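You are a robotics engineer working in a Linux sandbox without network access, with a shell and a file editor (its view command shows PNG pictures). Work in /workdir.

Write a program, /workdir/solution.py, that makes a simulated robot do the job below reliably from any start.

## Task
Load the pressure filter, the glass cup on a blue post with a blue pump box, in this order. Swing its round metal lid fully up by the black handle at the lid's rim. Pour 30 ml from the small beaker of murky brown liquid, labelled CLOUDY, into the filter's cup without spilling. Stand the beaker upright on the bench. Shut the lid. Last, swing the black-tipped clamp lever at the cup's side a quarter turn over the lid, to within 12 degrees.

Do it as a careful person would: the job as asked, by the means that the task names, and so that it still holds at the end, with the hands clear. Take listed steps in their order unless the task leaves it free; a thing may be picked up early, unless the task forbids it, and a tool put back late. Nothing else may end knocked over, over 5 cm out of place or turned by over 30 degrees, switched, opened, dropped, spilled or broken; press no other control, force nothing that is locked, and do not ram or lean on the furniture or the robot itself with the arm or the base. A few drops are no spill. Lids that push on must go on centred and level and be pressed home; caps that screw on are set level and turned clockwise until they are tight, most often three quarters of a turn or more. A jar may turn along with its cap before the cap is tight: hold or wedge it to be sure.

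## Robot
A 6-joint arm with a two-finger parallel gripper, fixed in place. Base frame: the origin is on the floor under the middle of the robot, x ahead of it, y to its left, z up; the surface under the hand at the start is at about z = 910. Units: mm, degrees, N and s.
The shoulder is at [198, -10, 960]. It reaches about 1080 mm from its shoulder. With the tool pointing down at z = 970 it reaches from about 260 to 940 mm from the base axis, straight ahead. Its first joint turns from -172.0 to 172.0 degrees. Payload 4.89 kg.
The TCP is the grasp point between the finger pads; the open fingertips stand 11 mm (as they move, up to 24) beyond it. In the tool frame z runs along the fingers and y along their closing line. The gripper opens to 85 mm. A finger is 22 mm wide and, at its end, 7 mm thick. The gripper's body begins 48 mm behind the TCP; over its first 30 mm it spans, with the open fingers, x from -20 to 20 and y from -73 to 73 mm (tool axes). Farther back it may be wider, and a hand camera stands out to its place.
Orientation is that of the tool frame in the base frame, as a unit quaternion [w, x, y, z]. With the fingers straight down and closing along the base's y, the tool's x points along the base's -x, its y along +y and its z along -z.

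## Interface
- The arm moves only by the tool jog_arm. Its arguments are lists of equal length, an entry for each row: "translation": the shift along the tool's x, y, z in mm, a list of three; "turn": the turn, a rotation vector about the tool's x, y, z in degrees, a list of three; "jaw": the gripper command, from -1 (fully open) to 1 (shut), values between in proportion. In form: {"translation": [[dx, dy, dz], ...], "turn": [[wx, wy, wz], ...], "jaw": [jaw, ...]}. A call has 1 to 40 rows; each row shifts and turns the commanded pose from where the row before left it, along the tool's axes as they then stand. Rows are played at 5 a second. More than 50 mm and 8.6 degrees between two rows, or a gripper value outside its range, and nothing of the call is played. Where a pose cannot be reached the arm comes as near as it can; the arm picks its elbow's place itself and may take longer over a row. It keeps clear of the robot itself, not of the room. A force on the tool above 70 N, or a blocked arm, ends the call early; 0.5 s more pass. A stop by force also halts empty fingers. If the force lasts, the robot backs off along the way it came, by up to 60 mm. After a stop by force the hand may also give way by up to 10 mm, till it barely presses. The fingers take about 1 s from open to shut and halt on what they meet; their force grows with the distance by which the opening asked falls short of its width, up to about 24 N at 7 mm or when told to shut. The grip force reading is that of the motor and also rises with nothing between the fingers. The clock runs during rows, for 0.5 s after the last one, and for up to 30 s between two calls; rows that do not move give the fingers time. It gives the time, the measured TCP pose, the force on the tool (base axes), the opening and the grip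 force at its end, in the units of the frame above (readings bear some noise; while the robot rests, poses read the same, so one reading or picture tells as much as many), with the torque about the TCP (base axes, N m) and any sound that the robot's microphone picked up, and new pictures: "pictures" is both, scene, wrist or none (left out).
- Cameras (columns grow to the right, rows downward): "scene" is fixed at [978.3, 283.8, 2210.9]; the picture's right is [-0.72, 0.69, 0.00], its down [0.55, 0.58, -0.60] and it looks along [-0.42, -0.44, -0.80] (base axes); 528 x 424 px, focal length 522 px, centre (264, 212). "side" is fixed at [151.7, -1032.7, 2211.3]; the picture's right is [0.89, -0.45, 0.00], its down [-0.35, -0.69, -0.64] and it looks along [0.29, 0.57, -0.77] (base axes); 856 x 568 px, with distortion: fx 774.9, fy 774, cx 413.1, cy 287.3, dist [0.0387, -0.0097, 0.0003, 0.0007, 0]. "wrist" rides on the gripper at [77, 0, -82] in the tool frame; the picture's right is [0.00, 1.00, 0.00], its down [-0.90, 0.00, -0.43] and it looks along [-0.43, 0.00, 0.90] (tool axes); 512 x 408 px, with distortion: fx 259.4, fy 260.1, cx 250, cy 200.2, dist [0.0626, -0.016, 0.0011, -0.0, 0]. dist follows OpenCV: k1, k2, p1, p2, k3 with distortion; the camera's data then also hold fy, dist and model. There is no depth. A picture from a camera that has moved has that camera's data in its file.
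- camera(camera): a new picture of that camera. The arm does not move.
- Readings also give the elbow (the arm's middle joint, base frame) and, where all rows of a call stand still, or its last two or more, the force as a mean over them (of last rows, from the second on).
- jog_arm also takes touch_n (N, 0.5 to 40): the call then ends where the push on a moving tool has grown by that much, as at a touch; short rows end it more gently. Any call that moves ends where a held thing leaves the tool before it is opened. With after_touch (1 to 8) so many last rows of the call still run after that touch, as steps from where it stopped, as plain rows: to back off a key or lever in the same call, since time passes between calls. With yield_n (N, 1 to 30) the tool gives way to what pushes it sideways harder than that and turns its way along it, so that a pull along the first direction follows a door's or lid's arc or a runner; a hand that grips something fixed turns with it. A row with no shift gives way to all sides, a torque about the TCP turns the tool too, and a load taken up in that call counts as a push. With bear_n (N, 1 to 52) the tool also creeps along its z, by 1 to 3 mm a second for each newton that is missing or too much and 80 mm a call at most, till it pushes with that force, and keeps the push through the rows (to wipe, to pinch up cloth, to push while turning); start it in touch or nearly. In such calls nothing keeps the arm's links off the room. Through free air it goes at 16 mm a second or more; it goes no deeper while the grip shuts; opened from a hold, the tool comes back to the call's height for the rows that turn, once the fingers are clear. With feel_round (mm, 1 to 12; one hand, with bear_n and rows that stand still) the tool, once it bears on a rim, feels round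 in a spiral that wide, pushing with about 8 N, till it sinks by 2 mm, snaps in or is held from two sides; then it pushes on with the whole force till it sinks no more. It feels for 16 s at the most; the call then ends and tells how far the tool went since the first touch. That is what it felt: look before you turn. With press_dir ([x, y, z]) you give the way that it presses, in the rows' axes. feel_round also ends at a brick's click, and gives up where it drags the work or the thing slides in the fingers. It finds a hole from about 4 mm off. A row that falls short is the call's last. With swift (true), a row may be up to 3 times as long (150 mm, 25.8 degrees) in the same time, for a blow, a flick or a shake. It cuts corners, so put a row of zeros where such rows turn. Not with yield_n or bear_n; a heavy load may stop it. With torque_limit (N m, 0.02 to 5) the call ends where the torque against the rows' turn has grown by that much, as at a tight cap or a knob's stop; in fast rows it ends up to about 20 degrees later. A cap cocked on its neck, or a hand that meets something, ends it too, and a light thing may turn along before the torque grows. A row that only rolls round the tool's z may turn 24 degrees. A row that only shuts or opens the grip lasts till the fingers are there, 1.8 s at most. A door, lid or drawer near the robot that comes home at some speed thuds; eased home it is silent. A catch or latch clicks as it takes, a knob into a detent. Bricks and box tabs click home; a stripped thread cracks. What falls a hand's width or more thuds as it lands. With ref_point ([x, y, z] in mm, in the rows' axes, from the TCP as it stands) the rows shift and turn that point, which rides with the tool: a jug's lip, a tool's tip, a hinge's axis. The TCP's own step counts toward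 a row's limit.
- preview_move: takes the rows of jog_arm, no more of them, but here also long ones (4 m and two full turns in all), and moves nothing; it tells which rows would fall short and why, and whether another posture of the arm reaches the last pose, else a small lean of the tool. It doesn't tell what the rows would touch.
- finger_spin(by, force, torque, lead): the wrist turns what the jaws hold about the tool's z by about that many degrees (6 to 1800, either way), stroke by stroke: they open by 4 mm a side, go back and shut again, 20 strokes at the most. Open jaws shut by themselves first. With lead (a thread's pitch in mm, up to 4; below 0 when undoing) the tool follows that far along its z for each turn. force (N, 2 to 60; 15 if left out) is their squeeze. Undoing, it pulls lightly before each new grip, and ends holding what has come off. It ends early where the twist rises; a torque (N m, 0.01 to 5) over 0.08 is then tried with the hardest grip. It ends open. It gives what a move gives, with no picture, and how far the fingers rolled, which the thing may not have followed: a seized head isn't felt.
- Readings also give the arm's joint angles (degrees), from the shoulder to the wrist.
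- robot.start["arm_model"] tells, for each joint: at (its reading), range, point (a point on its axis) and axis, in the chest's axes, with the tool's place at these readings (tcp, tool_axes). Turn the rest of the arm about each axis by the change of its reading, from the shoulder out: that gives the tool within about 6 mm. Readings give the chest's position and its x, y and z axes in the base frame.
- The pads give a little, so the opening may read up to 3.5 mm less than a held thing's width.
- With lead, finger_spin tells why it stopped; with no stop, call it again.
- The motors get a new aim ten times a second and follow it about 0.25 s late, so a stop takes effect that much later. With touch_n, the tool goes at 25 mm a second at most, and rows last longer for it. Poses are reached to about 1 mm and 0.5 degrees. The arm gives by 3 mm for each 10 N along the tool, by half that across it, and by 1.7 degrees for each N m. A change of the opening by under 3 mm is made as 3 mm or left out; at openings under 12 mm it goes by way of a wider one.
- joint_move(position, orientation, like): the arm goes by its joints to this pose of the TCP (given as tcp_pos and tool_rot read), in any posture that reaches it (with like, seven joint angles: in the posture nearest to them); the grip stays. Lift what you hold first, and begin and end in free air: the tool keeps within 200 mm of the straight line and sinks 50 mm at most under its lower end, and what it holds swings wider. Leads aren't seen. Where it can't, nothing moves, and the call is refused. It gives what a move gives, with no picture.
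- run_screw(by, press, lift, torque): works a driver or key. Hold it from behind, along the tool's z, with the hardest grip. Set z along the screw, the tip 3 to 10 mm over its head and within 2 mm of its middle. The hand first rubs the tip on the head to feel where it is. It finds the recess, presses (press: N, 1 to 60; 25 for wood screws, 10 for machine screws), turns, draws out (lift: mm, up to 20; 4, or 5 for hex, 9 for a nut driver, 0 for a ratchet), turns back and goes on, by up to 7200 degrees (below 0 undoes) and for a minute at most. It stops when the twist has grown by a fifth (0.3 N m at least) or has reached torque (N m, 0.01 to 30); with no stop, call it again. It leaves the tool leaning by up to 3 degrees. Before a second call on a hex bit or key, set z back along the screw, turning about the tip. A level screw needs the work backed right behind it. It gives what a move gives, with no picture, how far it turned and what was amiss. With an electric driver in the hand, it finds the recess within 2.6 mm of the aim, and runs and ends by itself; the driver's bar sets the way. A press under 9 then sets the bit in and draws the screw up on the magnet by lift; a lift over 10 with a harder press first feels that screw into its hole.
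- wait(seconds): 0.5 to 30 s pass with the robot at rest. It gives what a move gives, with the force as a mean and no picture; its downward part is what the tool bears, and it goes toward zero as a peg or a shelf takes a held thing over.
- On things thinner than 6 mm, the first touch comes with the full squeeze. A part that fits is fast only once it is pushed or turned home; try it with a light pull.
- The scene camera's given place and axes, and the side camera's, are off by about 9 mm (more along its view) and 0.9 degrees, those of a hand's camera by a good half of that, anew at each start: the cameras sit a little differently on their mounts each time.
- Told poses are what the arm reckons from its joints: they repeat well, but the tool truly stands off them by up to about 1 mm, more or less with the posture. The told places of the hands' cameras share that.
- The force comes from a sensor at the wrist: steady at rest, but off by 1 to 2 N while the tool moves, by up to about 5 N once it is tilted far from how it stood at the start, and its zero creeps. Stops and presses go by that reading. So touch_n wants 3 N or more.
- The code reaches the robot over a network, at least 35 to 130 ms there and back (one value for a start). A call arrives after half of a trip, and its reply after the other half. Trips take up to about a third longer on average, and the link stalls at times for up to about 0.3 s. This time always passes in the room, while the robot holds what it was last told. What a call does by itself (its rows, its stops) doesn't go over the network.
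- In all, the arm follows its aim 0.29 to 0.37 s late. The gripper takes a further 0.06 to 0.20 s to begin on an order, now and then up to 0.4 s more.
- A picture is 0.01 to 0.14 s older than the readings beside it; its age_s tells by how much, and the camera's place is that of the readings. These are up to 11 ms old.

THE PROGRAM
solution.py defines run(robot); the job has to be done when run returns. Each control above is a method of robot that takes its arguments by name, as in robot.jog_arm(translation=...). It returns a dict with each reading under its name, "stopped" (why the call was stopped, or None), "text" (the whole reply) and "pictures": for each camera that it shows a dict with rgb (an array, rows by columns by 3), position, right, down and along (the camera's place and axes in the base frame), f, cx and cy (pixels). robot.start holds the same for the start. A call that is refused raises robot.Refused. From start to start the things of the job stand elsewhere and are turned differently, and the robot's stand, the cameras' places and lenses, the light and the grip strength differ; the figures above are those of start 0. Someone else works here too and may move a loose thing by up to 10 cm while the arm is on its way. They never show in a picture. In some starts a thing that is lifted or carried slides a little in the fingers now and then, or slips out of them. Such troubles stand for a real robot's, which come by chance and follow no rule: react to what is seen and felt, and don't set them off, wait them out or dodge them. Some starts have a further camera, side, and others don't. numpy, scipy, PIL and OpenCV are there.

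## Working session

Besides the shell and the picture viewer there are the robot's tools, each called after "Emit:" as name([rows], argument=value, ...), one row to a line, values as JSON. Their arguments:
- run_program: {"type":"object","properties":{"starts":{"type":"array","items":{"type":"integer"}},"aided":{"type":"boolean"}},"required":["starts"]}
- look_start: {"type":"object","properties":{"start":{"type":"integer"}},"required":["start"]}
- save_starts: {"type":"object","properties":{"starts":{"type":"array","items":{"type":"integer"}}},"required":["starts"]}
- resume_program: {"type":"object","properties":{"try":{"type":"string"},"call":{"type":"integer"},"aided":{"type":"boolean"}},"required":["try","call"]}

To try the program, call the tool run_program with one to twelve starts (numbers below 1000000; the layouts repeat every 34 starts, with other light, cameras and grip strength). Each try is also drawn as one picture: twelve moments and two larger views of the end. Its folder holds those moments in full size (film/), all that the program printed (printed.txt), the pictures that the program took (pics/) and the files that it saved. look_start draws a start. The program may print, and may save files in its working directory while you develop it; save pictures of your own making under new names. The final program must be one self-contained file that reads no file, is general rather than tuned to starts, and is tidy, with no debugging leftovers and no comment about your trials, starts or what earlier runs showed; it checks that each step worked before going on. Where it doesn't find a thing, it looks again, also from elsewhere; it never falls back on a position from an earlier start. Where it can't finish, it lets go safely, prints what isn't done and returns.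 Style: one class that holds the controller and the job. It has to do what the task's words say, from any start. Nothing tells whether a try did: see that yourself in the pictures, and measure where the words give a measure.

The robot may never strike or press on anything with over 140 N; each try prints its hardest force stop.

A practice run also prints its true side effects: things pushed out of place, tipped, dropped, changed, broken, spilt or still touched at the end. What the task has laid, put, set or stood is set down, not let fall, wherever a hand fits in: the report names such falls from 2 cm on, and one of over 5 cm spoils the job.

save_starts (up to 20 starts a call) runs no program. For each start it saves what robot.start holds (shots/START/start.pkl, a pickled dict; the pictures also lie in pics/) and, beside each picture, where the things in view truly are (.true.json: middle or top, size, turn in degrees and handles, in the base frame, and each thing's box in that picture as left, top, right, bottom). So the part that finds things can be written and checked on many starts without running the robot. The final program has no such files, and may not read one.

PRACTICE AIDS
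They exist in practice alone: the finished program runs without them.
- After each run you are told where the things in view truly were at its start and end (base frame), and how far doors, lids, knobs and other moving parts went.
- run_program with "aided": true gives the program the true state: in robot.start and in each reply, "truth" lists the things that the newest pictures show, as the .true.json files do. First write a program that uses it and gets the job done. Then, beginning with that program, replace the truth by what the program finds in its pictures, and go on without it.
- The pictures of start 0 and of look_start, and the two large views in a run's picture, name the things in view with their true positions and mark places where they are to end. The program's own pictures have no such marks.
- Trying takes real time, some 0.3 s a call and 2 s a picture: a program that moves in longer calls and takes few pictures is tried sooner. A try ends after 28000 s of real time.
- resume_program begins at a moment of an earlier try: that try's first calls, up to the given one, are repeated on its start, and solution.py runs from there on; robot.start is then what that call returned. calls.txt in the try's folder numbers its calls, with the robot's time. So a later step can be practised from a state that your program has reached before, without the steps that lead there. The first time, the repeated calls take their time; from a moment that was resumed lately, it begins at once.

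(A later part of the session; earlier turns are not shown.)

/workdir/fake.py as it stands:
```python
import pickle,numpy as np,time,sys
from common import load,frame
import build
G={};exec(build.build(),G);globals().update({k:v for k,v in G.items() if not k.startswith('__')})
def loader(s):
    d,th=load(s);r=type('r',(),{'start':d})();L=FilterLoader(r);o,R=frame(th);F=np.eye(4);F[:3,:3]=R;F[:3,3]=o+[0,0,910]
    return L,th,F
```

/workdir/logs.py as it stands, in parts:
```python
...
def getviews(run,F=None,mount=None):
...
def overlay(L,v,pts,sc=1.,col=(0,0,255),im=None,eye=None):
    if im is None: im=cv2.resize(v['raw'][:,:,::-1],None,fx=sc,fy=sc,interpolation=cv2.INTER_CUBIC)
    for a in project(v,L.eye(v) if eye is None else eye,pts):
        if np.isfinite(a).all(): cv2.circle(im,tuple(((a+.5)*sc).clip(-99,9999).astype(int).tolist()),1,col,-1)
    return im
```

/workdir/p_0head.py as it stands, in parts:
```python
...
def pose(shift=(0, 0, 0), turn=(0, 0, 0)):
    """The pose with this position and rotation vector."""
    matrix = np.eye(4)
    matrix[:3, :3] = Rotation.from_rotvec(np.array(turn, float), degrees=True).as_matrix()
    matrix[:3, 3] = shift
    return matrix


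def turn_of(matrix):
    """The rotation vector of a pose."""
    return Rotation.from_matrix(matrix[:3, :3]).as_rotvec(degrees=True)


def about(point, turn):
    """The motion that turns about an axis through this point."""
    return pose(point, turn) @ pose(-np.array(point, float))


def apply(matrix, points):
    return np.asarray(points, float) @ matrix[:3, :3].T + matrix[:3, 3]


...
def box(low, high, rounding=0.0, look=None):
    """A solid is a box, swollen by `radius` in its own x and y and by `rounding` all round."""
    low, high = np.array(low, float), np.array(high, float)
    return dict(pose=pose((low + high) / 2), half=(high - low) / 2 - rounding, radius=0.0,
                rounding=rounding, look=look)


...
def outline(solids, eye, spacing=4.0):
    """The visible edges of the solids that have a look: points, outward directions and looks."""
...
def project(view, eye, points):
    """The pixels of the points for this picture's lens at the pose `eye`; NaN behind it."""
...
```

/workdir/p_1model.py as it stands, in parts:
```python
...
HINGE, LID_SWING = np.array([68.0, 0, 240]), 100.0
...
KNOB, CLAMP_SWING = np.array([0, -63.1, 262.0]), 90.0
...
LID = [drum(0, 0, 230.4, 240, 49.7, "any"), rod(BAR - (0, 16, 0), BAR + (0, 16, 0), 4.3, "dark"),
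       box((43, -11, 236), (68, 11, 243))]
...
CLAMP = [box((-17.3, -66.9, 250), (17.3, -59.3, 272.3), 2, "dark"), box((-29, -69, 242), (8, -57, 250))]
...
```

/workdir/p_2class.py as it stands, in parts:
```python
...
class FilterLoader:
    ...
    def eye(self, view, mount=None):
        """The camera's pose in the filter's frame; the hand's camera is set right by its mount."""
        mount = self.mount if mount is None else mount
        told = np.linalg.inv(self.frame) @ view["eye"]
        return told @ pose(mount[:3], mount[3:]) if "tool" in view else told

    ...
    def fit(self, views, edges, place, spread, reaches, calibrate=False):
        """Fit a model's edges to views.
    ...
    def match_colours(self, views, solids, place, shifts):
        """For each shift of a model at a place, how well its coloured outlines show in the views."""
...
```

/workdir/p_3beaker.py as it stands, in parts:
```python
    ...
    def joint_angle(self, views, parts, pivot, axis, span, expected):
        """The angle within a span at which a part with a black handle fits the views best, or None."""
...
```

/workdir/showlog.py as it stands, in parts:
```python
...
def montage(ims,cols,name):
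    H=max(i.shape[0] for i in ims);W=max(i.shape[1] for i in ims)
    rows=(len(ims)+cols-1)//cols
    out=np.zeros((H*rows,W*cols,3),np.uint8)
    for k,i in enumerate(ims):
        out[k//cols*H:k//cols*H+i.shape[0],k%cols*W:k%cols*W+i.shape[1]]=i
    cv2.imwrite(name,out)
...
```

```bash
cd /workdir && cat p_3beaker.py
```

```text
    # The lid and the clamp

    def joint_angle(self, views, parts, pivot, axis, span, expected):
        """The angle within a span at which a part with a black handle fits the views best, or None."""
        def place(angle):
            return about(pivot, np.multiply(axis, angle))

        angles = np.arange(span[0], span[1] + 1, 3.0)
        scores = [self.match_colours(views, parts, place(angle), np.zeros((1, 3)))[0] for angle in angles]
        fitted, share = max((self.fit(views, lambda eye: outline(parts, eye, 2.5),
                                      lambda v: place(rough + v[0]), [5.0], (5, 3))
                             for rough in (angles[np.argmax(scores)], expected)), key=lambda fit: fit[1])
        return turn_of(fitted) @ axis if share > 0.4 else None

    def measure_lid(self):
        """Look at the lid from one side and note how far it is open."""
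        for headings in ((-45, -35, 40), (40, 30), (-20, 20)):
            view = self.look_at((25, 0, 280), [(heading, pitch, 250) for heading in headings for pitch in (45, 55)])
            angle = None if view is None else self.joint_angle([view], LID, HINGE, (0, 1, 0), (-3, 105), self.lid)
            if angle is not None:
                self.lid = float(np.clip(angle, 0, LID_SWING))
                return angle
        raise Trouble("the lid could not be made out")

    def measure_clamp(self):
        """Look down on the clamp and note how far it is turned."""
        for heading in (0, 25, -25):
            view = self.look_at(KNOB, [(heading, pitch, 190) for pitch in (80, 70, 60)])
            angle = None if view is None else self.joint_angle([view], CLAMP, KNOB, (0, 0, -1), (-12, 102), self.clamp)
            if angle is not None:
                self.clamp = float(angle)
                return angle
        raise Trouble("the clamp could not be made out")

    def take_handle(self, grip, opening, thickness):
        """Slide the fingers over a handle and shut them; False, and back out, if it isn't between."""
        self.set_jaws(opening)
        if not self.travel(grip @ pose((0, 0, -45))):
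            raise Trouble("there is no clear way to a handle")
        if self.glide([grip], step=15, touch_n=10) and abs(self.set_jaws(0) - thickness) < 4:
            return True
        self.leave_handle(opening)
        return False

    def leave_handle(self, opening):
        self.set_jaws(opening)
        self.glide([self.tool @ pose((0, 0, -45))], step=20)

    def swing_lid(self, goal):
        """Swing the lid by its handle to an angle; the round bar turns a little in the fingers."""
        def grip(angle, shut_pitch, open_pitch, roll):
            pitch = np.interp(angle, [0, LID_SWING], [shut_pitch, open_pitch])
            return hand(apply(about(HINGE, (0, angle, 0)), BAR), 0, pitch, roll) @ pose((0, 0, -11))

        def room(style):
            path = [grip(angle, *style) for angle in np.linspace(0, LID_SWING, 11)]
            path += [end @ pose((0, 0, -45)) for end in (path[0], path[-1])]
            return min(self.clearance(path, self.obstacles(lid=False), 22).min(), 10)

        style = max(((shut, lifted, roll) for lifted in (65, 60, 55, 50, 45) for shut in (25, 35, 45)
                     for roll in (90, -90)), key=room)
        if room(style) < 2:
            raise Trouble("the lid's handle is out of reach")
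        if not self.take_handle(grip(self.lid, *style), 22, 7.5):
            return
        slow = np.sign(goal - self.lid) * min(8.0, abs(goal - self.lid) / 2)
        angles = np.r_[np.linspace(self.lid, self.lid + slow / 2, 4)[1:],
                       np.linspace(self.lid + slow / 2, goal - slow, 24)[1:],
                       np.linspace(goal - slow, goal, 9)[1:]]
        self.play([grip(angle, *style) for angle in angles])
        self.lid = float(np.clip(goal, 0, LID_SWING))
        self.leave_handle(22)

    def swing_clamp(self, goal):
        """Turn the clamp by its black tip to an angle."""
        def grip(angle, heading, pitch):
            return about(KNOB, (0, 0, -angle)) @ hand(KNOB, heading, pitch) @ pose((0, 0, -16))

        def room(style):
            path = [grip(angle, *style) for angle in np.linspace(0, 90, 7)]
            path += [end @ pose((0, 0, -45)) for end in (path[0], path[-1])]
            return min(self.clearance(path, self.fixed, 26).min(), 20)

        style = max(((heading, pitch) for pitch in (90, 80, 100, 70, 110) for heading in (0, 180)), key=room)
        if room(style) < 2:
            raise Trouble("the clamp is out of reach")
        if not self.take_handle(grip(self.clamp, *style), 26, 6.5):
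            return
        self.play([grip(angle, *style) for angle in np.linspace(self.clamp, goal, 24)[1:]])
        self.clamp = goal
        self.leave_handle(26)

    # Finding and holding the beaker

    def ring_contrasts(self, view, places, count):
        """For each pose of the beaker and point of its rings: its contrast, if in sight, and px per mm."""
        eye = self.eye(view)
        points, tangents = beaker_rings(count)
        shown = rings_in_sight(points, (np.linalg.inv(places) @ eye)[:, :3, 3])
        points, tangents = apply_each(places, points), tangents @ places[:, :3, :3].transpose(0, 2, 1)
        shown &= ~self.behind_hand(view, points)
        pixels = project(view, eye, points)
        per_mm = project(view, eye, points + unit(np.cross(tangents, points - eye[:3, 3]))) - pixels
        scale = np.linalg.norm(per_mm, axis=-1)
        taps = across_band(1.1 * scale)
        grey = sample(view["grey"], pixels[:, :, None] + unit(per_mm)[:, :, None] * taps[..., None])
        return np.nan_to_num(band_contrast(grey)).clip(0) * shown, shown, np.nan_to_num(scale, nan=1.0)

    def beaker_scores(self, view, places):
        """For each pose of the beaker, how well its rings show in a view and how brown it is inside."""
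        contrasts, shown, scale = self.ring_contrasts(view, places, 24)
        rings = np.minimum(contrasts / np.minimum(14 * scale, 12), 1)
        inside = apply_each(places, np.concatenate([circle(14, z, 6)[0] for z in (6, 14, 22)]))
        brown = np.nan_to_num(sample(view["maps"]["brown"], project(view, self.eye(view), inside)))
        return rings.sum(1) / np.maximum(shown.sum(1), 24), brown.mean(1)

    def sightings(self, view, low, high):
        """The three likeliest (place, certainty, brownness) of a beaker on a part of the bench."""
        spots = np.mgrid[low[0]:high[0]:3.0, low[1]:high[1]:3.0, 0:1].reshape(3, -1).T
        spots = spots[~self.behind_hand(view, spots + (0, 0, 20))]
        spots = spots[distance(spots + (0, 0, 30), STAND + self.apparatus) > 15]
        spots = spots[distance(spots + (0, 0, 160), ROOM) > 0]
        if len(spots) == 0:
            return []
        places = np.tile(np.eye(4), (len(spots), 1, 1))
        places[:, :3, 3] = spots
        rings, brown = np.concatenate([self.beaker_scores(view, part)
                                       for part in np.array_split(places, len(places) // 4000 + 1)], 1)
        scores, found = rings + 0.4 * brown, []
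        while len(found) < 3 and scores.max() > 0.4:
            best = scores.argmax()
            place, share = self.fit([view], beaker_edges, lambda v: pose(spots[best] + v), [5, 5, 0.3], (5, 3))
            found.append((place[:3, 3] * (1, 1, 0), min(share, self.beaker_scores(view, place[None])[0][0]), brown[best]))
            scores[np.linalg.norm(spots - spots[best], axis=1) < 40] = 0
        return found

    def beaker_near(self, view, spot, span):
        """The place and brownness of a beaker that shows clearly near a spot, or (None, 0)."""
        for reach in (9, span):
            for place, certainty, brown in self.sightings(view, spot - reach, spot + reach):
                if certainty > 0.48 - 0.2 * brown:
                    return place, brown
        return None, 0.0

    def look_at_beaker(self, spot):
        """A view of a spot on the bench from well above the beaker's height, or None."""
        return self.look_at(spot + (0, 0, 30), [(heading, pitch, reach) for reach in (260, 330, 420)
                                               for pitch in (78, 65) for heading in (0, 20, -20, 40, -40)])

    def find_beaker(self):
        """Search the bench for the beaker with the brown liquid, and make sure of it from close by."""
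        for y in (300, 440, 180, 600, 0, -200):
            view = self.look_over(y)
            for spot, certainty, brown in [] if view is None else self.sightings(view, (-290, y - 450), (290, y + 450)):
                if brown < 0.25 and certainty < 0.5:
                    continue
                self.beaker = spot
                close = self.look_at_beaker(spot)
                self.beaker, tint = (None, 0.0) if close is None else self.beaker_near(close, spot, 120)
                if self.beaker is not None and max(brown, tint) > 0.25:
                    return
        raise Trouble("the beaker of brown liquid was not found")

    def beaker_stays(self, view):
        """Whether the beaker still stands where it stood; it is followed, or lost, if it was moved."""
        before = self.beaker
        self.beaker = self.beaker_near(view, before, 120)[0]
        return self.beaker is not None and np.linalg.norm(self.beaker - before) < 4

    def stances(self, spot, holds):
        """The (tool pose, hold) pairs with room round the beaker as it stands at a spot, best first."""
        styles = [(heading, rank) for rank in range(len(holds)) for heading in range(-105, 106, 3)]
        poses = np.array([pose(spot, (0, 0, heading)) @ np.linalg.inv(holds[rank]) for heading, rank in styles])
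        gaps = np.min([self.clearance(pose((0, 0, lift)) @ poses @ pose((0, 0, -back)),
                                      self.obstacles(beaker=False), GRIP_OPENING)
                       for lift, back in ((0, 0), (0, 25), (0, 50), (0, APPROACH), (LIFT, 0))], 0)
        merit = [min(gap, 14) - 3 * rank - 0.04 * abs(heading) for gap, (heading, rank) in zip(gaps, styles)]
        return [(poses[k], holds[styles[k][1]]) for k in np.argsort(merit)[::-1] if gaps[k] > 3]

    def take_beaker(self):
        """Grip the beaker from the side, below its rim and with the camera level with it, and lift it."""
        holds = [pose((0, 0, 6)) @ np.linalg.inv(hand((0, 0, height), 0, pitch)) for pitch, height in GRIPS]
        for _ in range(6):
            self.set_jaws(GRIP_OPENING)
            view = None if self.beaker is None else self.look_at_beaker(self.beaker)
            if view is not None:
                self.beaker_stays(view)
            if self.beaker is None:
                self.find_beaker()
            grip, hold = next((stance for stance in self.stances(self.beaker, holds)[:12:3]
                               if self.travel(stance[0] @ pose((0, 0, -APPROACH)))), (None, None))
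            if grip is None:
                raise Trouble("there is no room to grip the beaker")
            planned, before = self.beaker, self.picture()
            if not self.beaker_stays(before):
                continue
            grip = pose(self.beaker - planned) @ grip
            if (self.glide([grip @ pose((0, 0, -APPROACH)), grip], step=15, touch_n=10)
                    and self.beaker_in_jaws(self.picture(), hold) is not None
                    and abs(self.set_jaws(0) - BEAKER_WIDTH) < 4.5):
                view = self.picture()
                self.held = self.gripped = self.beaker_in_jaws(view, hold)
                if self.held is not None:
                    self.learn_print(view, before)
                    self.glide([pose((0, 0, LIFT)) @ self.tool], step=12)
                    return
            self.leave_beaker()
        raise Trouble("the beaker could not be gripped")

    def leave_beaker(self):
        self.held = None
        self.set_jaws(GRIP_OPENING)
        self.glide([self.tool @ pose((0, 0, -APPROACH))], step=20)

    def hand_in(self, view):
        return np.linalg.inv(self.frame) @ view["tool"]

    def beaker_in_jaws(self, view, hold):
        """The exact hold, if the beaker stands between the fingers as planned; else None."""
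        planned = self.hand_in(view) @ hold
        place, _ = self.fit([view], beaker_edges, lambda v: planned @ pose(v), [0.02, 2, 1], (7, 5, 3))
        if self.beaker_scores(view, place[None])[0][0] < 0.35 or abs(place[2, 3] - planned[2, 3]) > 3:
            return None
        return np.linalg.inv(self.hand_in(view)) @ place

    def strokes(self, view, points):
        """How much darker than their surroundings the points show, from -1 to 1."""
        return np.nan_to_num(sample(view["strokes"], project(view, self.eye(view), points)))

    def learn_print(self, view, before):
        """Keep how the beaker's label and scale look in the hand; two views tell which way they face."""
        place, turns, scores = self.hand_in(view) @ self.held, np.arange(0, 360, 2.0), 0.0
        spots, thin = print_spots(0, 0.9)
        for each in (view, before):
            eye, found = apply(np.linalg.inv(place), self.eye(each)[:3, 3]), []
            for rise in np.arange(-1.5, 1.6, 0.5):
                points = on_wall(spots + np.c_[turns, 0 * turns + rise][:, None])
                weights = (np.abs(facing(points, eye)) + 0.2) * np.where(thin, 1, 0.4)
                found.append((self.strokes(each, apply(place, points)) * unit(weights)).sum(1))
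            scores += np.max(found, 0)
        turn, eye = turns[scores.argmax()], apply(np.linalg.inv(place), self.eye(view)[:3, 3])
        points = on_wall(print_spots(1.2, 0.45)[0] + (turn, 0))
        sight, front = unit(eye - points), facing(points, eye)
        near = points - sight * (BEAKER_WIDTH * front / (1 - sight[:, 2] ** 2))[:, None]
        angle = (np.degrees(np.arctan2(near[:, 1], near[:, 0])) - turn + 180) % 360 - 180
        covered = (front < 0) & (angle > -92) & (angle < 64) & ((angle > -7) | (np.abs(near[:, 2] - 42) < 11))
        weights = self.strokes(view, apply(place, points)) * (np.abs(front) + 0.05) * ~covered
        best = np.argsort(-np.abs(weights))[:600:2]
        self.pattern = points[best], weights[best] / np.abs(weights[best]).sum()

    def follow_hold(self, view):
        """Whether the beaker has slid in the fingers; its print and rings tell where it now sits."""
        tool, (points, weights) = self.hand_in(view), self.pattern
        place = tool @ self.held
        dry = (points - (0, 0, 36)) @ place[2, :3] > 0
        weights = weights * (dry | (facing(points, apply(np.linalg.inv(place), self.eye(view)[:3, 3])) > 0))
        weights /= max(np.abs(weights).sum(), 0.5)
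        random, spread = np.random.default_rng(0), np.array([5, 0.8, 6, 0.4, 3, 2])

        def holds(slides):
            motions = np.tile(np.eye(4), (len(slides), 1, 1))
            motions[:, :3, :3] = Rotation.from_rotvec(slides[:, 3:], degrees=True).as_matrix()
            motions[:, :3, 3] = slides[:, :3] + 43 * ((0, 0, 1) - motions[:, :3, 2])
            return self.held @ motions

        def merits(slides):
            places = tool @ holds(slides)
            rings = np.tanh(self.ring_contrasts(view, places, 32)[0] / 20)
            return (self.strokes(view, apply_each(places, points)) @ weights + 0.0125 * rings[:, :32].sum(1)
                    + 0.035 * rings[:, 32:].sum(1) - 0.03 * np.abs(slides / spread).sum(1))

        slides = np.concatenate([random.normal(0, spread * size, (count, 6))
                                 for size, count in ((0, 1), (0.1, 300), (0.3, 1500), (1, 9000), (0.6, 12000))])
        slides[-12000:, :3] -= np.outer(random.uniform(0, 30, 12000), place[2, :3])
        scores = merits(slides)
        unmoved = scores[0]
        for generation, count in enumerate(np.geomspace(300, 15, 14).astype(int)):
            best = np.argsort(-scores)[:count]
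            first, second, third = slides[random.choice(best, (3, 900))]
            tried = (first + random.uniform(0, 0.5, (900, 1)) * (second - third)
                     + random.normal(0, (0.4, 0.3, 0.3, 0.2, 0.4, 0.5), (900, 6)) * 0.85 ** generation)
            slides, scores = np.r_[slides[best], tried], np.r_[scores[best], merits(tried)]
        self.merit = (scores.max().round(2), unmoved.round(2), slides[scores.argmax()][[0, 2, 4]].round(1))
        if scores.max() < unmoved + 0.12:
            return False
        self.held = holds(slides[[scores.argmax()]])[0]
        return True

    def stand_beaker(self):
        """Lower the beaker onto its old place till it touches, let go and see that it stands."""
        self.follow_hold(self.picture())
        if not any(self.travel(pose((0, 0, LIFT)) @ stance)
                   for stance, _ in self.stances(self.beaker, [self.held])[:12:3]):
            raise Trouble("there is no room to put the beaker down")
        touched = False
        for _ in range(6):
            self.follow_hold(self.picture())
            place = self.tool @ self.held
            height, heading = place[2, 3], np.degrees(np.arctan2(place[1, 0], place[0, 0]))
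            if touched and height < 4 and place[2, 2] > np.cos(np.radians(6)):
                break
            stance = pose((*place[:2, 3], 0), (0, 0, heading)) @ np.linalg.inv(self.held)
            heights = np.r_[np.linspace(max(height, 6), 5, 8), np.arange(4, -10, -1.0)]
            self.play([pose((0, 0, each)) @ stance for each in heights], touch_n=4)
            touched = bool(self.reply["stopped"])
        else:
            raise Trouble("the bench was not felt under the beaker")
        self.beaker = place[:3, 3] * (1, 1, 0)
        self.leave_beaker()
        spot = self.beaker_near(self.picture(), self.beaker, 120)[0]
        if spot is None:
            view = self.look_at_beaker(self.beaker)
            spot = None if view is None else self.beaker_near(view, self.beaker, 120)[0]
        self.beaker = spot
        if spot is None:
            self.find_beaker()
```

```bash
cd /workdir && cat p_4job.py p_dev.py build.py x6.py
```

```text
    # Pouring

    def level_scores(self, view, levels):
        """How well the liquid's surface shows at each level, as measured along the beaker's axis.

        On the near wall, brown gives way to a pale line and grey; on the far wall there is a dark line.
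        """
        beaker = self.hand_in(view) @ self.held

        def strip(middle, taps):
            angles = np.radians(middle + np.linspace(-55, 55, 41))
            x, y = (BORE + 0.5) * np.cos(angles), (BORE + 0.5) * np.sin(angles)
            z = np.add.outer(taps, levels)[..., None] - (x * beaker[2, 0] + y * beaker[2, 1]) / beaker[2, 2]
            points = apply(beaker, np.stack(np.broadcast_arrays(x, y, z), -1))
            colours = np.nan_to_num(sample(view["log"], project(view, self.eye(view), points)))
            return colours.mean(-1), colours[..., 0] - colours[..., 2], z[1] > FLOOR + 1.5

        light, brown, wet = strip(180, [-0.9, -0.1, 0.8, 1.7])
        near = (np.tanh((light[2] - light[0]) / 0.3) + np.tanh((brown[0] - brown[2]) / 0.2)
                + np.tanh((light[2] - (light[1] + light[3]) / 2) / 0.1)) * wet
        light, _, wet = strip(0, [-1.1, -0.2, 0.7])
        far = np.tanh(((light[0] + light[2]) / 2 - light[1]) / 0.15) * wet
        return (near + far).mean(1)

    def pour_pose(self, tilt, heading):
        """The tool's pose that tips the beaker away from the hand; the steeper, the lower over the cup."""
        sag = min(BEAKER_HEIGHT * np.cos(np.radians(tilt)), 36 / np.tan(np.radians(max(tilt, 1))))
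        lip = CUP_RIM + 13 + max(sag, 0) + np.interp(tilt, [15, 50], [LONGEST_SLIDE, 0])
        beaker = (pose((-8, 0, 0), (0, 0, heading)) @ pose((-12, 0, lip), (0, tilt, 0))
                  @ pose((-BEAKER_RIM, 0, -BEAKER_HEIGHT)))
        return beaker @ np.linalg.inv(self.held)

    def room_to_pour(self, heading, steepest=80):
        """The least gap of the hand while it pours; the beaker's own gap counts double."""
        path = [self.pour_pose(tilt, heading) for tilt in np.linspace(0, steepest, 12)]
        return np.min([self.clearance(path, self.obstacles(), BEAKER_WIDTH),
                       2 * self.load_clearance(path, self.obstacles())])

    def tip(self, tilts, heading):
        """Lead the beaker through these tilts over the cup, a row to each."""
        if not self.play([self.pour_pose(tilt, heading) for tilt in tilts]):
            raise Trouble("the arm was stopped over the cup")

    def tip_and_look(self, start, goal, heading):
        """Tip the beaker gently and give a view of it at rest; if it has slid, it is set right first."""
        self.tip(np.r_[np.linspace(start, goal, int(abs(goal - start) / 3) + 2), goal, goal], heading)
        for _ in range(4):
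            view = self.picture()
            if not self.follow_hold(view):
                return view
            self.glide([self.pour_pose(goal, heading)], step=12, turn=3)
            slide = np.linalg.inv(self.gripped) @ self.held
            if (np.linalg.norm(slide[:3, 3]) > 12 or np.linalg.norm(turn_of(slide)) > 10
                    or self.room_to_pour(heading) < 4):
                break
        self.tip(np.linspace(goal, 0, int(goal / 3) + 2), heading)
        raise LostHold("the beaker does not stay put in the fingers")

    def read_volume(self, heading):
        """The volume in the beaker, which stands upright over the cup, from its level at two tilts."""
        levels, scores, tilt = np.arange(FLOOR + 1, 50, 0.1), 0.0, 0
        for count, goal in enumerate((0, 12, 6, 20), 1):
            scores += self.level_scores(self.tip_and_look(tilt, goal, heading), levels)
            tilt, level = goal, levels[scores.argmax()]
            if count > 1 and scores.max() > scores[np.abs(levels - level) > 2].max() + 0.8:
                return np.pi * BORE ** 2 * (level - FLOOR) / 1000, tilt
        raise Trouble("the level in the beaker could not be read")

    def pour(self):
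        """Pour the dose, going by the beaker's level before and after.

        The tilt sets how much stays behind.  It is reached and left briskly, since a thin stream
        would cling to the glass and run down outside.
        """
        heading = max(range(-120, 31, 5), key=self.room_to_pour)
        if self.room_to_pour(heading) < 3 or not self.travel(self.pour_pose(0, heading)):
            raise Trouble("there is no room to pour")
        volume, tilt = self.read_volume(heading)
        self.filled, lag = self.filled or volume, FLOW_LAG
        for _ in range(3):
            self.poured = self.filled - volume
            if self.poured > DOSE - SHORTFALL:
                break
            brink = brimful_tilt(volume) + lag - FLOW_LAG - 6
            steepest = min(brimful_tilt(self.filled - DOSE) + lag, 88)
            if self.room_to_pour(heading, steepest) < 0:
                raise Trouble("there is no room to tip the beaker far enough")
            self.tip_and_look(tilt, brink, heading)
            self.tip(np.r_[np.linspace(brink, steepest, 7)[1:], [steepest] * 5,
                           np.linspace(steepest, brink - 5, 6)[1:], np.linspace(brink - 5, 0, 16)[1:]], heading)
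            volume, tilt = self.read_volume(heading)
            lag = steepest - brimful_tilt(volume)
        self.poured = self.filled - volume
        self.tip(np.linspace(tilt, 0, 6), heading)

    # The job

    def set_lid(self, goal):
        for _ in range(3):
            self.swing_lid(goal)
            if abs(self.measure_lid() - goal) < 3:
                return
        raise Trouble("the lid did not follow the hand")

    def set_clamp(self):
        for _ in range(3):
            self.swing_clamp(CLAMP_SWING)
            if abs(self.measure_clamp() - CLAMP_SWING) < 6:
                return
        raise Trouble("the clamp did not follow the hand")

    def with_beaker(self, step):
        """Do a step with the beaker in hand, and grip it anew whenever the hold is lost."""
        loose = False
        for _ in range(8):
            try:
                if loose and self.held is not None:
                    self.stand_beaker()
                if self.held is None:
                    self.take_beaker()
                return step()
            except LostHold:
                loose = True
                if self.held is None:
                    self.leave_beaker()
        raise Trouble("the beaker keeps slipping")

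    def look_round(self):
        self.find_filter()
        self.find_press()
        self.find_beaker()

    def let_go(self):
        """After a failure, put down what the hand still holds, as far as that can be done."""
        try:
            if self.held is not None:
                tilt = self.tool @ self.held
                upright = about(self.tool[:3, 3], np.degrees(np.arccos(tilt[2, 2].clip(-1, 1)))
                                * unit(np.cross(tilt[:3, 2], (0, 0, 1))))
                self.glide([pose((0, 0, 50 * (1 - tilt[2, 2]))) @ upright @ self.tool], step=12, turn=4)
                self.stand_beaker()
        except (Trouble, self.robot.Refused) as trouble:
            print(f"The beaker could not be put down: {trouble}.")

    def run(self):
        steps = [("find the things", self.look_round),
                 ("open the lid", lambda: self.set_lid(LID_SWING)),
                 ("pour", lambda: self.with_beaker(self.pour)),
                 ("stand the beaker on the bench", lambda: self.with_beaker(self.stand_beaker)),
                 ("shut the lid", lambda: self.set_lid(0)),
                 ("turn the clamp", self.set_clamp)]
        for index, (_, step) in enumerate(steps):
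            try:
                step()
            except (Trouble, self.robot.Refused) as trouble:
                self.let_go()
                print(f"Stopped: {trouble}.  Not done: {', '.join(name for name, _ in steps[index:])}.")
                return
        print(f"Done: {self.poured:.1f} ml poured, the beaker stands, the lid is shut and clamped.")


import pickle as _pk, time as _tm
class Dev(FilterLoader):
    def __init__(self, robot):
        self.log = []; self.tag = ''; self.T = {}
        super().__init__(robot)
        self.keep_truth(robot.start)
    def keep_truth(self, r):
        for t in r.get('truth') or []: self.T[t['name']] = t
    def picture(self):
        t0 = _tm.time(); r = self.robot.camera(camera='wrist'); self.keep_truth(r); TIMES.append(_tm.time() - t0)
        import inspect
        names = [f.function for f in inspect.stack()[1:4]]
        self.log.append(dict(tag=f"{len(self.log)}_{self.tag or (names[1] if names[0] in ('look_at', 'look_over') else names[0])}", pic=r['pictures']['wrist'], last={k: v for k, v in self.reply.items() if k != 'pictures'},
                             truth=r.get('truth'), frame=self.frame.copy(), mount=self.mount.copy(), beaker=self.beaker, held=self.held))
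        view = make_view(r['pictures']['wrist'])
        return dict(view, tool=view['eye'] @ self.tool_in_camera, opening=self.reply['width'])
    def fit(self, views, *a, **k):
        p, s = super().fit(views, *a, **k)
        if VERB: print('  fit', len(views), p[:3, 3].round(1), turn_of(p).round(1), round(s, 2))
        return p, s
    def play(self, poses, **k):
        ok = super().play(poses, **k)
        if not ok and not ('touch_n' in k and self.reply['stopped'] and QUIET):
            print('  short', len(poses), k, 'want', poses[-1][:3, 3].round(1), 'got', self.tool[:3, 3].round(1), 'F', self.force.round(1), repr(self.reply['text'].split('time_s')[0][:300]), self.reply['stopped'])
        return ok
    def passable(self, c):
        ok = super().passable(c)
        if not ok and TIMES: print('  preview', self.robot.preview_move(**self.rows(c))['text'][:110])
        return ok
    def true_hold(self):
        e = self.log[-1]; tool = make_view(e['pic'])['eye'] @ self.tool_in_camera
        bs = [(apply(np.linalg.inv(tool), t['centre']), t['tilt']) for t in e['truth'] or [] if 'beaker' in t['name']]
        return min(bs, key=lambda b: np.linalg.norm(b[0])) if bs else None
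    def follow_hold(self, view):
        old = self.held; r = super().follow_hold(view); t = self.true_hold(); self.log[-1]['fitted'] = self.held
        B = self.tool @ self.held; tilt = np.degrees(np.arccos(B[2, 2].clip(-1, 1))); M = np.linalg.inv(old) @ self.held
        if t is not None: err = self.held[:3, :3].T @ (apply(self.held, (0, 0, 36)) - t[0])
        if r or (t is not None and (np.abs(err).max() > 2.5 or abs(tilt - t[1]) > 1.5)):
            print('  hold', self.log[-1]['tag'][:6], 'slid', (apply(M, (0, 0, 43)) - (0, 0, 43)).round(1), turn_of(M)[1].round(1), *self.merit, 'tilt', round(tilt, 1), *(('true', t[1], 'err', err.round(1)) if t else ()))
        return r
    def read_volume(self, heading):
        r = super().read_volume(heading); print('  vol', round(r[0], 1), r[1], 't', self.reply['time_s'], 'h', heading); self.h = heading
        _dump(self, f'state{len(self.log)}.pkl'); return r
    def measure_lid(self):
        r = super().measure_lid(); print('  lid', round(r, 1)); return r
    def measure_clamp(self):
        r = super().measure_clamp(); print('  clamp', round(r, 1)); return r
    def state(self, tag):
        print(tag, 't', self.reply['time_s'], self.tool[:3, 3].round(1), 'F', self.force.round(1), 'T', self.reply['torque'], 'w', self.reply['width'], self.reply['grasp_force'], self.reply['stopped'] or '', [l for l in self.reply['text'].split('\n') if 'sound' in l or 'reach' in l or 'hear' in l])
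    def save(self): _pk.dump(self.log, open('log.pkl', 'wb'))
VERB = QUIET = False; TIMES = []
def _dump(d, name='state.pkl'):
    _pk.dump({k: v for k, v in d.__dict__.items() if k not in ('robot', 'log', 'views', 'reply')}, open(name, 'wb'))
def resumed(robot, path):
    d = Dev.__new__(Dev); d.__dict__.update(_pk.load(open(path, 'rb'))); d.robot = robot; d.log = []; d.note(robot.start); return d
import sys,os
def build(extra=None):
    s=open('p_0head.py').read()+open('p_1model.py').read()+open('p_2class.py').read().replace('#ARM\n',open('p_arm.py').read()+'\n')
    for f in('p_3beaker.py','p_4job.py'):
        if os.path.exists(f): s+=open(f).read()
    if extra: s+=open('p_dev.py').read()+'\n'+open(extra).read()
    else: s+='\n\ndef run(robot):\n    FilterLoader(robot).run()\n'
    return s
if __name__=='__main__':
    open('solution.py','w').write(build(sys.argv[1] if len(sys.argv)>1 else None))
def run(robot):
    global QUIET; QUIET=ONE==0
    d=Dev(robot)
    try: d.run()
    except Exception as e:
        import traceback;print('EXC',repr(e),[(f.name,f.lineno) for f in traceback.extract_tb(e.__traceback__)])
    finally: d.save();_dump(d)
ONE=0
```

```bash
cd /workdir && cat logs.py && ls runs | tail -20 && cat runs/016_start102/printed.txt && cat runs/016_start104/printed.txt && cat showlog.py && nproc
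```

```text
from fake import *
from showlog import montage
from scipy.spatial.transform import Rotation
import cv2,os
def getviews(run,F=None,mount=None):
    Lg=pickle.load(open(f'runs/{run}/log.pkl','rb'));s=int(run.split('start')[1])
    L,th,Ft=loader(s%34)
    if os.path.exists(f'runs/{run}/state.pkl'): L.tool_in_camera=pickle.load(open(f'runs/{run}/state.pkl','rb')).get('tool_in_camera',L.tool_in_camera)
    L.frame=Lg[-1].get('frame',Ft) if F is None else F;L.mount=np.array(mount) if mount is not None else Lg[-1]['mount']
    V={}
    for e in Lg:
        L.note(e['last']);v=make_view(e['pic']);V[e['tag']]=dict(v,tool=v['eye']@L.tool_in_camera,opening=e['last']['width'],raw=e['pic']['rgb'],e=e)
    L.fixed=BENCH+ROOM+moved(pose((0,460,0)),PRESS)
    L.apparatus=moved(pose((0,460,0)),PRESS)
    return L,V,th,Ft
def overlay(L,v,pts,sc=1.,col=(0,0,255),im=None,eye=None):
    if im is None: im=cv2.resize(v['raw'][:,:,::-1],None,fx=sc,fy=sc,interpolation=cv2.INTER_CUBIC)
    for a in project(v,L.eye(v) if eye is None else eye,pts):
        if np.isfinite(a).all(): cv2.circle(im,tuple(((a+.5)*sc).clip(-99,9999).astype(int).tolist()),1,col,-1)
    return im
011_start27
012_start27
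012_start33
012_start4
013_start33
014_start13
014_start18
014_start27
014_start4
015_start13
015_start18
015_start27
016_start102
016_start104
016_start105
016_start107
016_start108
016_start109
016_start110
016_start111
  lid 100.2
  vol 45.6 12 t 98.8 h -50
  hold 15_tip slid [-0. -0. -0.] -0.0 0.52 0.46 [ 0.3 -0.3 -0.2] tilt 55.1 true 55 err [-1.  -2.7  0.1]
  hold 16_tip slid [0.7 0.2 0.1] 0.0 1.16 0.8 [0.7 0.1 0. ] tilt 0.2 true 1 err [-1.  -1.8  1.6]
  vol 15.5 12 t 126.4 h -50
  lid -0.2
  clamp 82.2
  clamp 82.3
  clamp 88.0
Done: 30.1 ml poured, the beaker stands, the lid is shut and clamped.
  lid 99.9
  vol 46.6 12 t 100.1 h -50
  vol 17.8 12 t 122.8 h -50
  lid -0.4
  clamp 83.1
  clamp 82.8
  clamp 88.8
Done: 28.7 ml poured, the beaker stands, the lid is shut and clamped.
import pickle,sys,cv2,numpy as np
def montage(ims,cols,name):
    H=max(i.shape[0] for i in ims);W=max(i.shape[1] for i in ims)
    rows=(len(ims)+cols-1)//cols
    out=np.zeros((H*rows,W*cols,3),np.uint8)
    for k,i in enumerate(ims):
        out[k//cols*H:k//cols*H+i.shape[0],k%cols*W:k%cols*W+i.shape[1]]=i
    cv2.imwrite(name,out)
if __name__=='__main__':
    L=pickle.load(open(sys.argv[1],'rb'))
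    cols=int(sys.argv[2]); sc=float(sys.argv[3]); tags=sys.argv[4:]
    ims=[]
    for e in L:
        if tags and e['tag'] not in tags: continue
        im=cv2.resize(e['pic']['rgb'][:,:,::-1],None,fx=sc,fy=sc,interpolation=cv2.INTER_CUBIC if sc>1 else cv2.INTER_AREA)
        cv2.putText(im,e['tag'],(5,20),0,0.6,(0,255,255),2); ims.append(im)
    montage(ims,cols,'v/m.png')
2
```

```bash
cd /workdir && cat > t30.py <<'E'
from logs import *
import sys
ims=[]
for run in sys.argv[1:]:
    L,V,th,Ft=getviews(run)
    for tag,v in V.items():
        if 'measure_clamp' in tag:
            L.frame=v['e']['frame'];L.mount=v['e']['mount']
            tr=[t for t in v['e']['truth'] or [] if 'filter' in t['name'] or 'clamp' in t['name']]
            if tag==[t for t in V if 'measure_clamp' in t][0]: print(run,tag,[ {k:t[k] for k in t if k not in('box',)} for t in tr], (np.linalg.inv(Ft)@L.frame)[:3,3].round(1),turn_of(np.linalg.inv(Ft)@L.frame).round(1))
            a=L.joint_angle([v],CLAMP,KNOB,(0,0,-1),(-12,102),90.)
            pl=about(KNOB,(0,0,-90));eye=L.eye(v)
            pts=apply(pl,outline(CLAMP,apply(np.linalg.inv(pl),eye[:3,3]),2.5)[0])
            im=overlay(L,v,pts,4);c=(project(v,eye,KNOB)*4).astype(int)
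            im=im[max(c[1]-200,0):c[1]+200,c[0]-200:c[0]+200].copy();cv2.putText(im,f'{run[-3:]} {a:.1f}',(5,20),0,.6,(0,255,255),2);ims.append(im)
montage(ims,3,'v/m.png')
E
python3 t30.py 016_start102 016_start104 016_start105 016_start107 016_start108
```

```text
016_start102 24_measure_clamp [{'name': 'lid of the pressure filter', 'centre': [600.0, -417.0, 1147.0], 'handles': [[560.0, -376.0, 1174.0]], 'moves': 'turns', 'axis': [0.71, 0.71, 0.0], 'pivot': [649.0, -465.0, 1150.0], 'now': -0.0, 'shut_open': [0.0, 100.0]}, {'name': 'filter cup', 'centre': [601.0, -417.0, 1109.0], 'size': [92.0, 88.0, 60.0], 'yaw': -135.0, 'tilt': 0, 'foot_top_z': [1078.0, 1139.0]}, {'name': 'lid clamp of the pressure filter', 'centre': [560.0, -459.0, 1164.0], 'handles': [[556.0, -462.0, 1172.0]], 'moves': 'turns', 'axis': [0.0, 0.0, -1.0], 'pivot': [556.0, -462.0, 1155.0], 'now': 89.7, 'shut_open': [0.0, 90.0]}, {'name': 'filter pad', 'centre': [601.0, -418.0, 1091.0], 'size': [76.0, 76.0, 4.0], 'yaw': 45.0, 'tilt': 0, 'foot_top_z': [1088.0, 1093.0]}, {'name': 'pump switch of the pressure filter', 'centre': [641.0, -280.0, 971.0], 'handles': [[637.0, -277.0, 969.0]], 'moves': 'turns', 'axis': [0.71, 0.71, 0.0], 'pivot': [654.0, -293.0, 980.0], 'now': -0.0, 'shut_open': [0.0, 50.0]}] [-1.4 -1.7  0.6] [ 0.  0. -0.]
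016_start104 23_measure_clamp [{'name': 'lid of the pressure filter', 'centre': [719.0, 30.0, 1147.0], 'handles': [[662.0, 30.0, 1174.0]], 'moves': 'turns', 'axis': [0.0, 1.0, 0.0], 'pivot': [788.0, 30.0, 1150.0], 'now': -0.0, 'shut_open': [0.0, 100.0]}, {'name': 'filter cup', 'centre': [720.0, 30.0, 1109.0], 'size': [92.0, 88.0, 60.0], 'yaw': -90.0, 'tilt': 0, 'foot_top_z': [1078.0, 1139.0]}, {'name': 'lid clamp of the pressure filter', 'centre': [720.0, -28.0, 1164.0], 'handles': [[720.0, -33.0, 1172.0]], 'moves': 'turns', 'axis': [0.0, 0.0, -1.0], 'pivot': [720.0, -33.0, 1155.0], 'now': 90.0, 'shut_open': [0.0, 90.0]}, {'name': 'filter pad', 'centre': [720.0, 30.0, 1087.0], 'size': [76.0, 76.0, 4.0], 'yaw': 90.0, 'tilt': 0, 'foot_top_z': [1085.0, 1089.0]}, {'name': 'pump switch of the pressure filter', 'centre': [651.0, 155.0, 971.0], 'handles': [[646.0, 155.0, 969.0]], 'moves': 'turns', 'axis': [0.0, 1.0, 0.0], 'pivot': [670.0, 155.0, 980.0], 'now': -0.0, 'shut_open': [0.0, 50.0]}] [1.6 2.  1.7] [0. 0. 0.]
016_start105 25_measure_clamp [{'name': 'lid of the pressure filter', 'centre': [719.0, 130.0, 1147.0], 'handles': [[662.0, 130.0, 1174.0]], 'moves': 'turns', 'axis': [0.0, 1.0, 0.0], 'pivot': [788.0, 130.0, 1150.0], 'now': -0.0, 'shut_open': [0.0, 100.0]}, {'name': 'filter cup', 'centre': [720.0, 130.0, 1109.0], 'size': [92.0, 88.0, 60.0], 'yaw': -90.0, 'tilt': 0, 'foot_top_z': [1078.0, 1139.0]}, {'name': 'lid clamp of the pressure filter', 'centre': [720.0, 71.0, 1164.0], 'handles': [[720.0, 67.0, 1172.0]], 'moves': 'turns', 'axis': [0.0, 0.0, -1.0], 'pivot': [720.0, 67.0, 1155.0], 'now': 89.9, 'shut_open': [0.0, 90.0]}, {'name': 'filter pad', 'centre': [720.0, 130.0, 1089.0], 'size': [76.0, 76.0, 4.0], 'yaw': 90.0, 'tilt': 0, 'foot_top_z': [1086.0, 1091.0]}, {'name':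 'pump switch of the pressure filter', 'centre': [651.0, 255.0, 971.0], 'handles': [[646.0, 255.0, 969.0]], 'moves': 'turns', 'axis': [0.0, 1.0, 0.0], 'pivot': [670.0, 255.0, 980.0], 'now': -0.0, 'shut_open': [0.0, 50.0]}] [-0.7  0.6  0.1] [0. 0. 0.]
016_start107 23_measure_clamp [{'name': 'lid of the pressure filter', 'centre': [671.0, -346.0, 1147.0], 'handles': [[631.0, -306.0, 1174.0]], 'moves': 'turns', 'axis': [0.71, 0.71, 0.0], 'pivot': [720.0, -395.0, 1150.0], 'now': -0.0, 'shut_open': [0.0, 100.0]}, {'name': 'filter cup', 'centre': [672.0, -347.0, 1109.0], 'size': [92.0, 88.0, 60.0], 'yaw': -135.0, 'tilt': 0, 'foot_top_z': [1078.0, 1139.0]}, {'name': 'lid clamp of the pressure filter', 'centre': [630.0, -388.0, 1164.0], 'handles': [[627.0, -391.0, 1172.0]], 'moves': 'turns', 'axis': [0.0, 0.0, -1.0], 'pivot': [627.0, -391.0, 1155.0], 'now': 90.0, 'shut_open': [0.0, 90.0]}, {'name': 'filter pad', 'centre': [671.0, -346.0, 1091.0], 'size': [76.0, 76.0, 4.0], 'yaw': 45.0, 'tilt': 0, 'foot_top_z': [1089.0, 1093.0]}, {'name': 'pump switch of the pressure filter', 'centre': [711.0, -209.0, 971.0], 'handles': [[708.0, -206.0, 969.0]], 'moves': 'turns', 'axis': [0.71, 0.71, 0.0], 'pivot': [725.0, -223.0, 980.0], 'now': -0.0, 'shut_open': [0.0, 50.0]}] [-1.7 -0.2  1. ] [ 0.   0.  -0.1]
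016_start108 23_measure_clamp [{'name': 'lid of the pressure filter', 'centre': [671.0, -275.0, 1147.0], 'handles': [[631.0, -235.0, 1174.0]], 'moves': 'turns', 'axis': [0.71, 0.71, 0.0], 'pivot': [720.0, -324.0, 1150.0], 'now': -0.0, 'shut_open': [0.0, 100.0]}, {'name': 'filter cup', 'centre': [672.0, -276.0, 1109.0], 'size': [92.0, 88.0, 60.0], 'yaw': -135.0, 'tilt': 0, 'foot_top_z': [1078.0, 1139.0]}, {'name': 'lid clamp of the pressure filter', 'centre': [630.0, -317.0, 1164.0], 'handles': [[627.0, -320.0, 1172.0]], 'moves': 'turns', 'axis': [0.0, 0.0, -1.0], 'pivot': [627.0, -320.0, 1155.0], 'now': 90.0, 'shut_open': [0.0, 90.0]}, {'name': 'filter pad', 'centre': [672.0, -275.0, 1087.0], 'size': [76.0, 76.0, 4.0], 'yaw': 45.0, 'tilt': 1, 'foot_top_z': [1085.0, 1090.0]}, {'name': 'pump switch of the pressure filter', 'centre': [711.0, -139.0, 971.0], 'handles': [[708.0, -136.0, 969.0]], 'moves': 'turns', 'axis': [0.71, 0.71, 0.0], 'pivot': [725.0, -152.0, 980.0], 'now': -0.0, 'shut_open': [0.0, 50.0]}] [ 0.2 -0.  -0.8] [ 0.   0.  -0.1]
```

View /workdir/v/m.png

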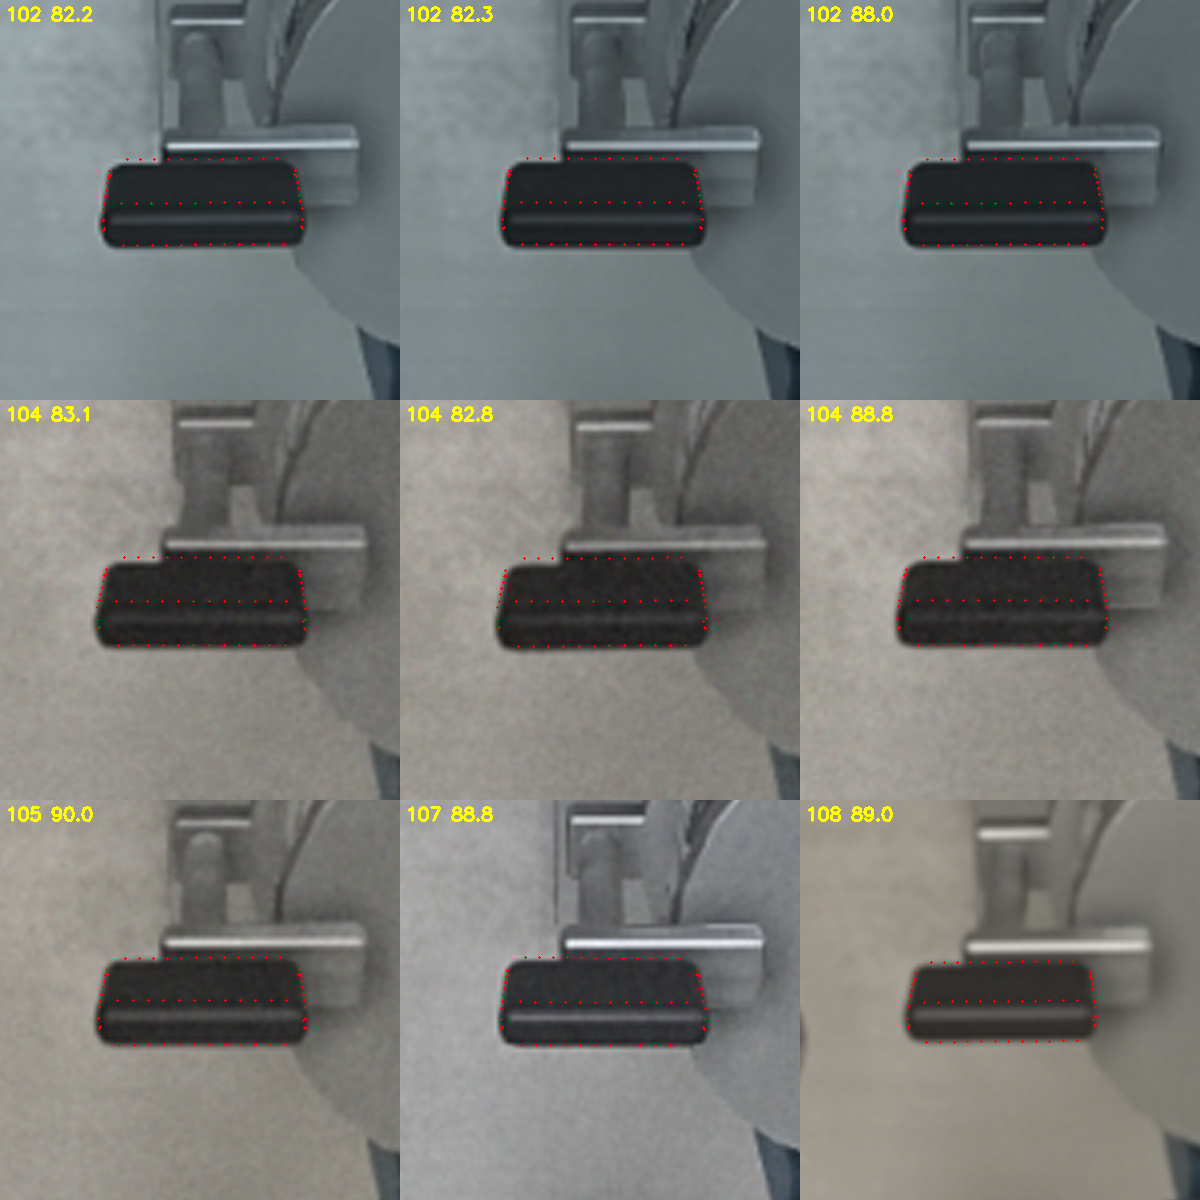

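```bash
cd /workdir && cat > t31.py <<'E'
from logs import *
import sys,glob
C0=CLAMP
C1=[CLAMP[0],box((-29,-69,242),(19,-57,254))]
def ja(L,views,parts,pivot,axis,span,expected,sh):
    def place(angle): return about(pivot,np.multiply(axis,angle))
    angles=np.arange(span[0],span[1]+1,3.0)
    scores=[L.match_colours(views,parts,place(a),np.zeros((1,3)))[0] for a in angles]
    fitted,share=max((L.fit(views,lambda eye:outline(parts,eye,2.5),lambda v:pose(v[1:])@place(rough+v[0]),[5.0,sh,sh,sh],(5,3)) for rough in(angles[np.argmax(scores)],expected)),key=lambda f:f[1])
    return round(turn_of(fitted)@axis,1),round(share,2)
for run in sorted(glob.glob('runs/01[356]_*')):
    run=run[5:]
    L,V,th,Ft=getviews(run)
    for tag,v in V.items():
        if 'measure_clamp' in tag:
            L.frame=v['e']['frame'];L.mount=v['e']['mount']
            print(run,[ja(L,[v],C,KNOB,(0,0,-1),(-12,102),90.,sh) for C in(C0,C1) for sh in(.01,1.)])
        if 'measure_lid' in tag:
            L.frame=v['e']['frame'];L.mount=v['e']['mount']
            tr=[t['now'] for t in v['e']['truth'] or [] if t['name'].startswith('lid of the pres')]
            print('    lid',tr,[ja(L,[v],LID,HINGE,(0,1,0),(-3,105),tr[0] if tr else 0,sh) for sh in(.01,1.)])
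E
python3 t31.py | sed 's/np.float64//g'
```

```text
    lid [100.0] [((100.0), (0.88)), ((99.7), (0.86))]
    lid [-0.0] [((-0.3), (0.81)), ((-0.3), (0.81))]
013_start33 [((89.3), (0.63)), ((89.2), (0.63)), ((89.8), (0.71)), ((89.6), (0.71))]
    lid [100.0] [((99.6), (0.84)), ((99.6), (0.84))]
    lid [-0.0] [((-0.5), (0.83)), ((-0.4), (0.81))]
015_start13 [((89.2), (0.6)), ((89.1), (0.64)), ((89.5), (0.69)), ((89.7), (0.71))]
    lid [100.0] [((100.0), (0.87)), ((99.8), (0.85))]
    lid [-0.0] [((-0.0), (0.84)), ((-0.1), (0.84))]
015_start18 [((88.8), (0.56)), ((89.3), (0.64)), ((90.0), (0.64)), ((90.3), (0.71))]
    lid [99.2] [((99.4), (0.65)), ((98.9), (0.84))]
    lid [-0.0] [((-0.1), (0.81)), ((-0.3), (0.82))]
015_start27 [((89.0), (0.64)), ((85.8), (0.64)), ((90.1), (0.72)), ((89.9), (0.72))]
    lid [100.0] [((100.2), (0.59)), ((99.5), (0.83))]
    lid [-0.0] [((-0.2), (0.83)), ((-0.4), (0.85))]
016_start102 [((82.2), (0.62)), ((88.6), (0.64)), ((89.7), (0.71)), ((89.5), (0.71))]
016_start102 [((82.3), (0.59)), ((82.6), (0.63)), ((89.7), (0.67)), ((90.0), (0.71))]
016_start102 [((88.0), (0.57)), ((89.2), (0.64)), ((89.7), (0.67)), ((90.0), (0.71))]
    lid [100.0] [((99.9), (0.84)), ((99.4), (0.86))]
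    lid [-0.0] [((-0.4), (0.82)), ((-0.4), (0.82))]
016_start104 [((83.1), (0.64)), ((82.8), (0.64)), ((89.7), (0.67)), ((89.9), (0.7))]
016_start104 [((82.8), (0.66)), ((88.1), (0.64)), ((88.8), (0.72)), ((89.1), (0.72))]
016_start104 [((88.8), (0.63)), ((84.1), (0.66)), ((89.9), (0.71)), ((90.0), (0.71))]
    lid [100.0] [((99.9), (0.83)), ((99.6), (0.83))]
    lid [-0.0] [((-0.2), (0.79)), ((-0.3), (0.79))]
016_start105 [((90.0), (0.64)), ((89.9), (0.64)), ((89.9), (0.7)), ((90.0), (0.7))]
    lid [100.0] [((100.1), (0.85)), ((99.7), (0.85))]
    lid [-0.0] [((-0.4), (0.82)), ((-0.3), (0.82))]
016_start107 [((88.8), (0.62)), ((89.0), (0.64)), ((89.9), (0.71)), ((89.9), (0.71))]
    lid [100.0] [((100.3), (0.85)), ((100.0), (0.82))]
    lid [-0.0] [((-0.1), (0.82)), ((-0.2), (0.82))]
016_start108 [((89.0), (0.64)), ((88.7), (0.65)), ((89.8), (0.72)), ((89.7), (0.72))]
    lid [99.3] [((99.2), (0.69)), ((98.7), (0.84))]
    lid [-0.0] [((-0.6), (0.81)), ((-0.6), (0.81))]
016_start109 [((88.9), (0.62)), ((88.9), (0.64)), ((90.3), (0.71)), ((89.7), (0.71))]
    lid [100.0] [((99.7), (0.8)), ((99.9), (0.79))]
    lid [-0.0] [((0.1), (0.82)), ((-0.1), (0.82))]
016_start110 [((90.0), (0.63)), ((89.7), (0.63)), ((90.1), (0.7)), ((90.3), (0.7))]
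    lid [100.0] [((100.6), (0.71)), ((100.0), (0.86))]
    lid [-0.0] [((-0.2), (0.85)), ((-0.2), (0.83))]
016_start111 [((89.0), (0.56)), ((83.3), (0.64)), ((89.7), (0.6)), ((89.9), (0.7))]
```

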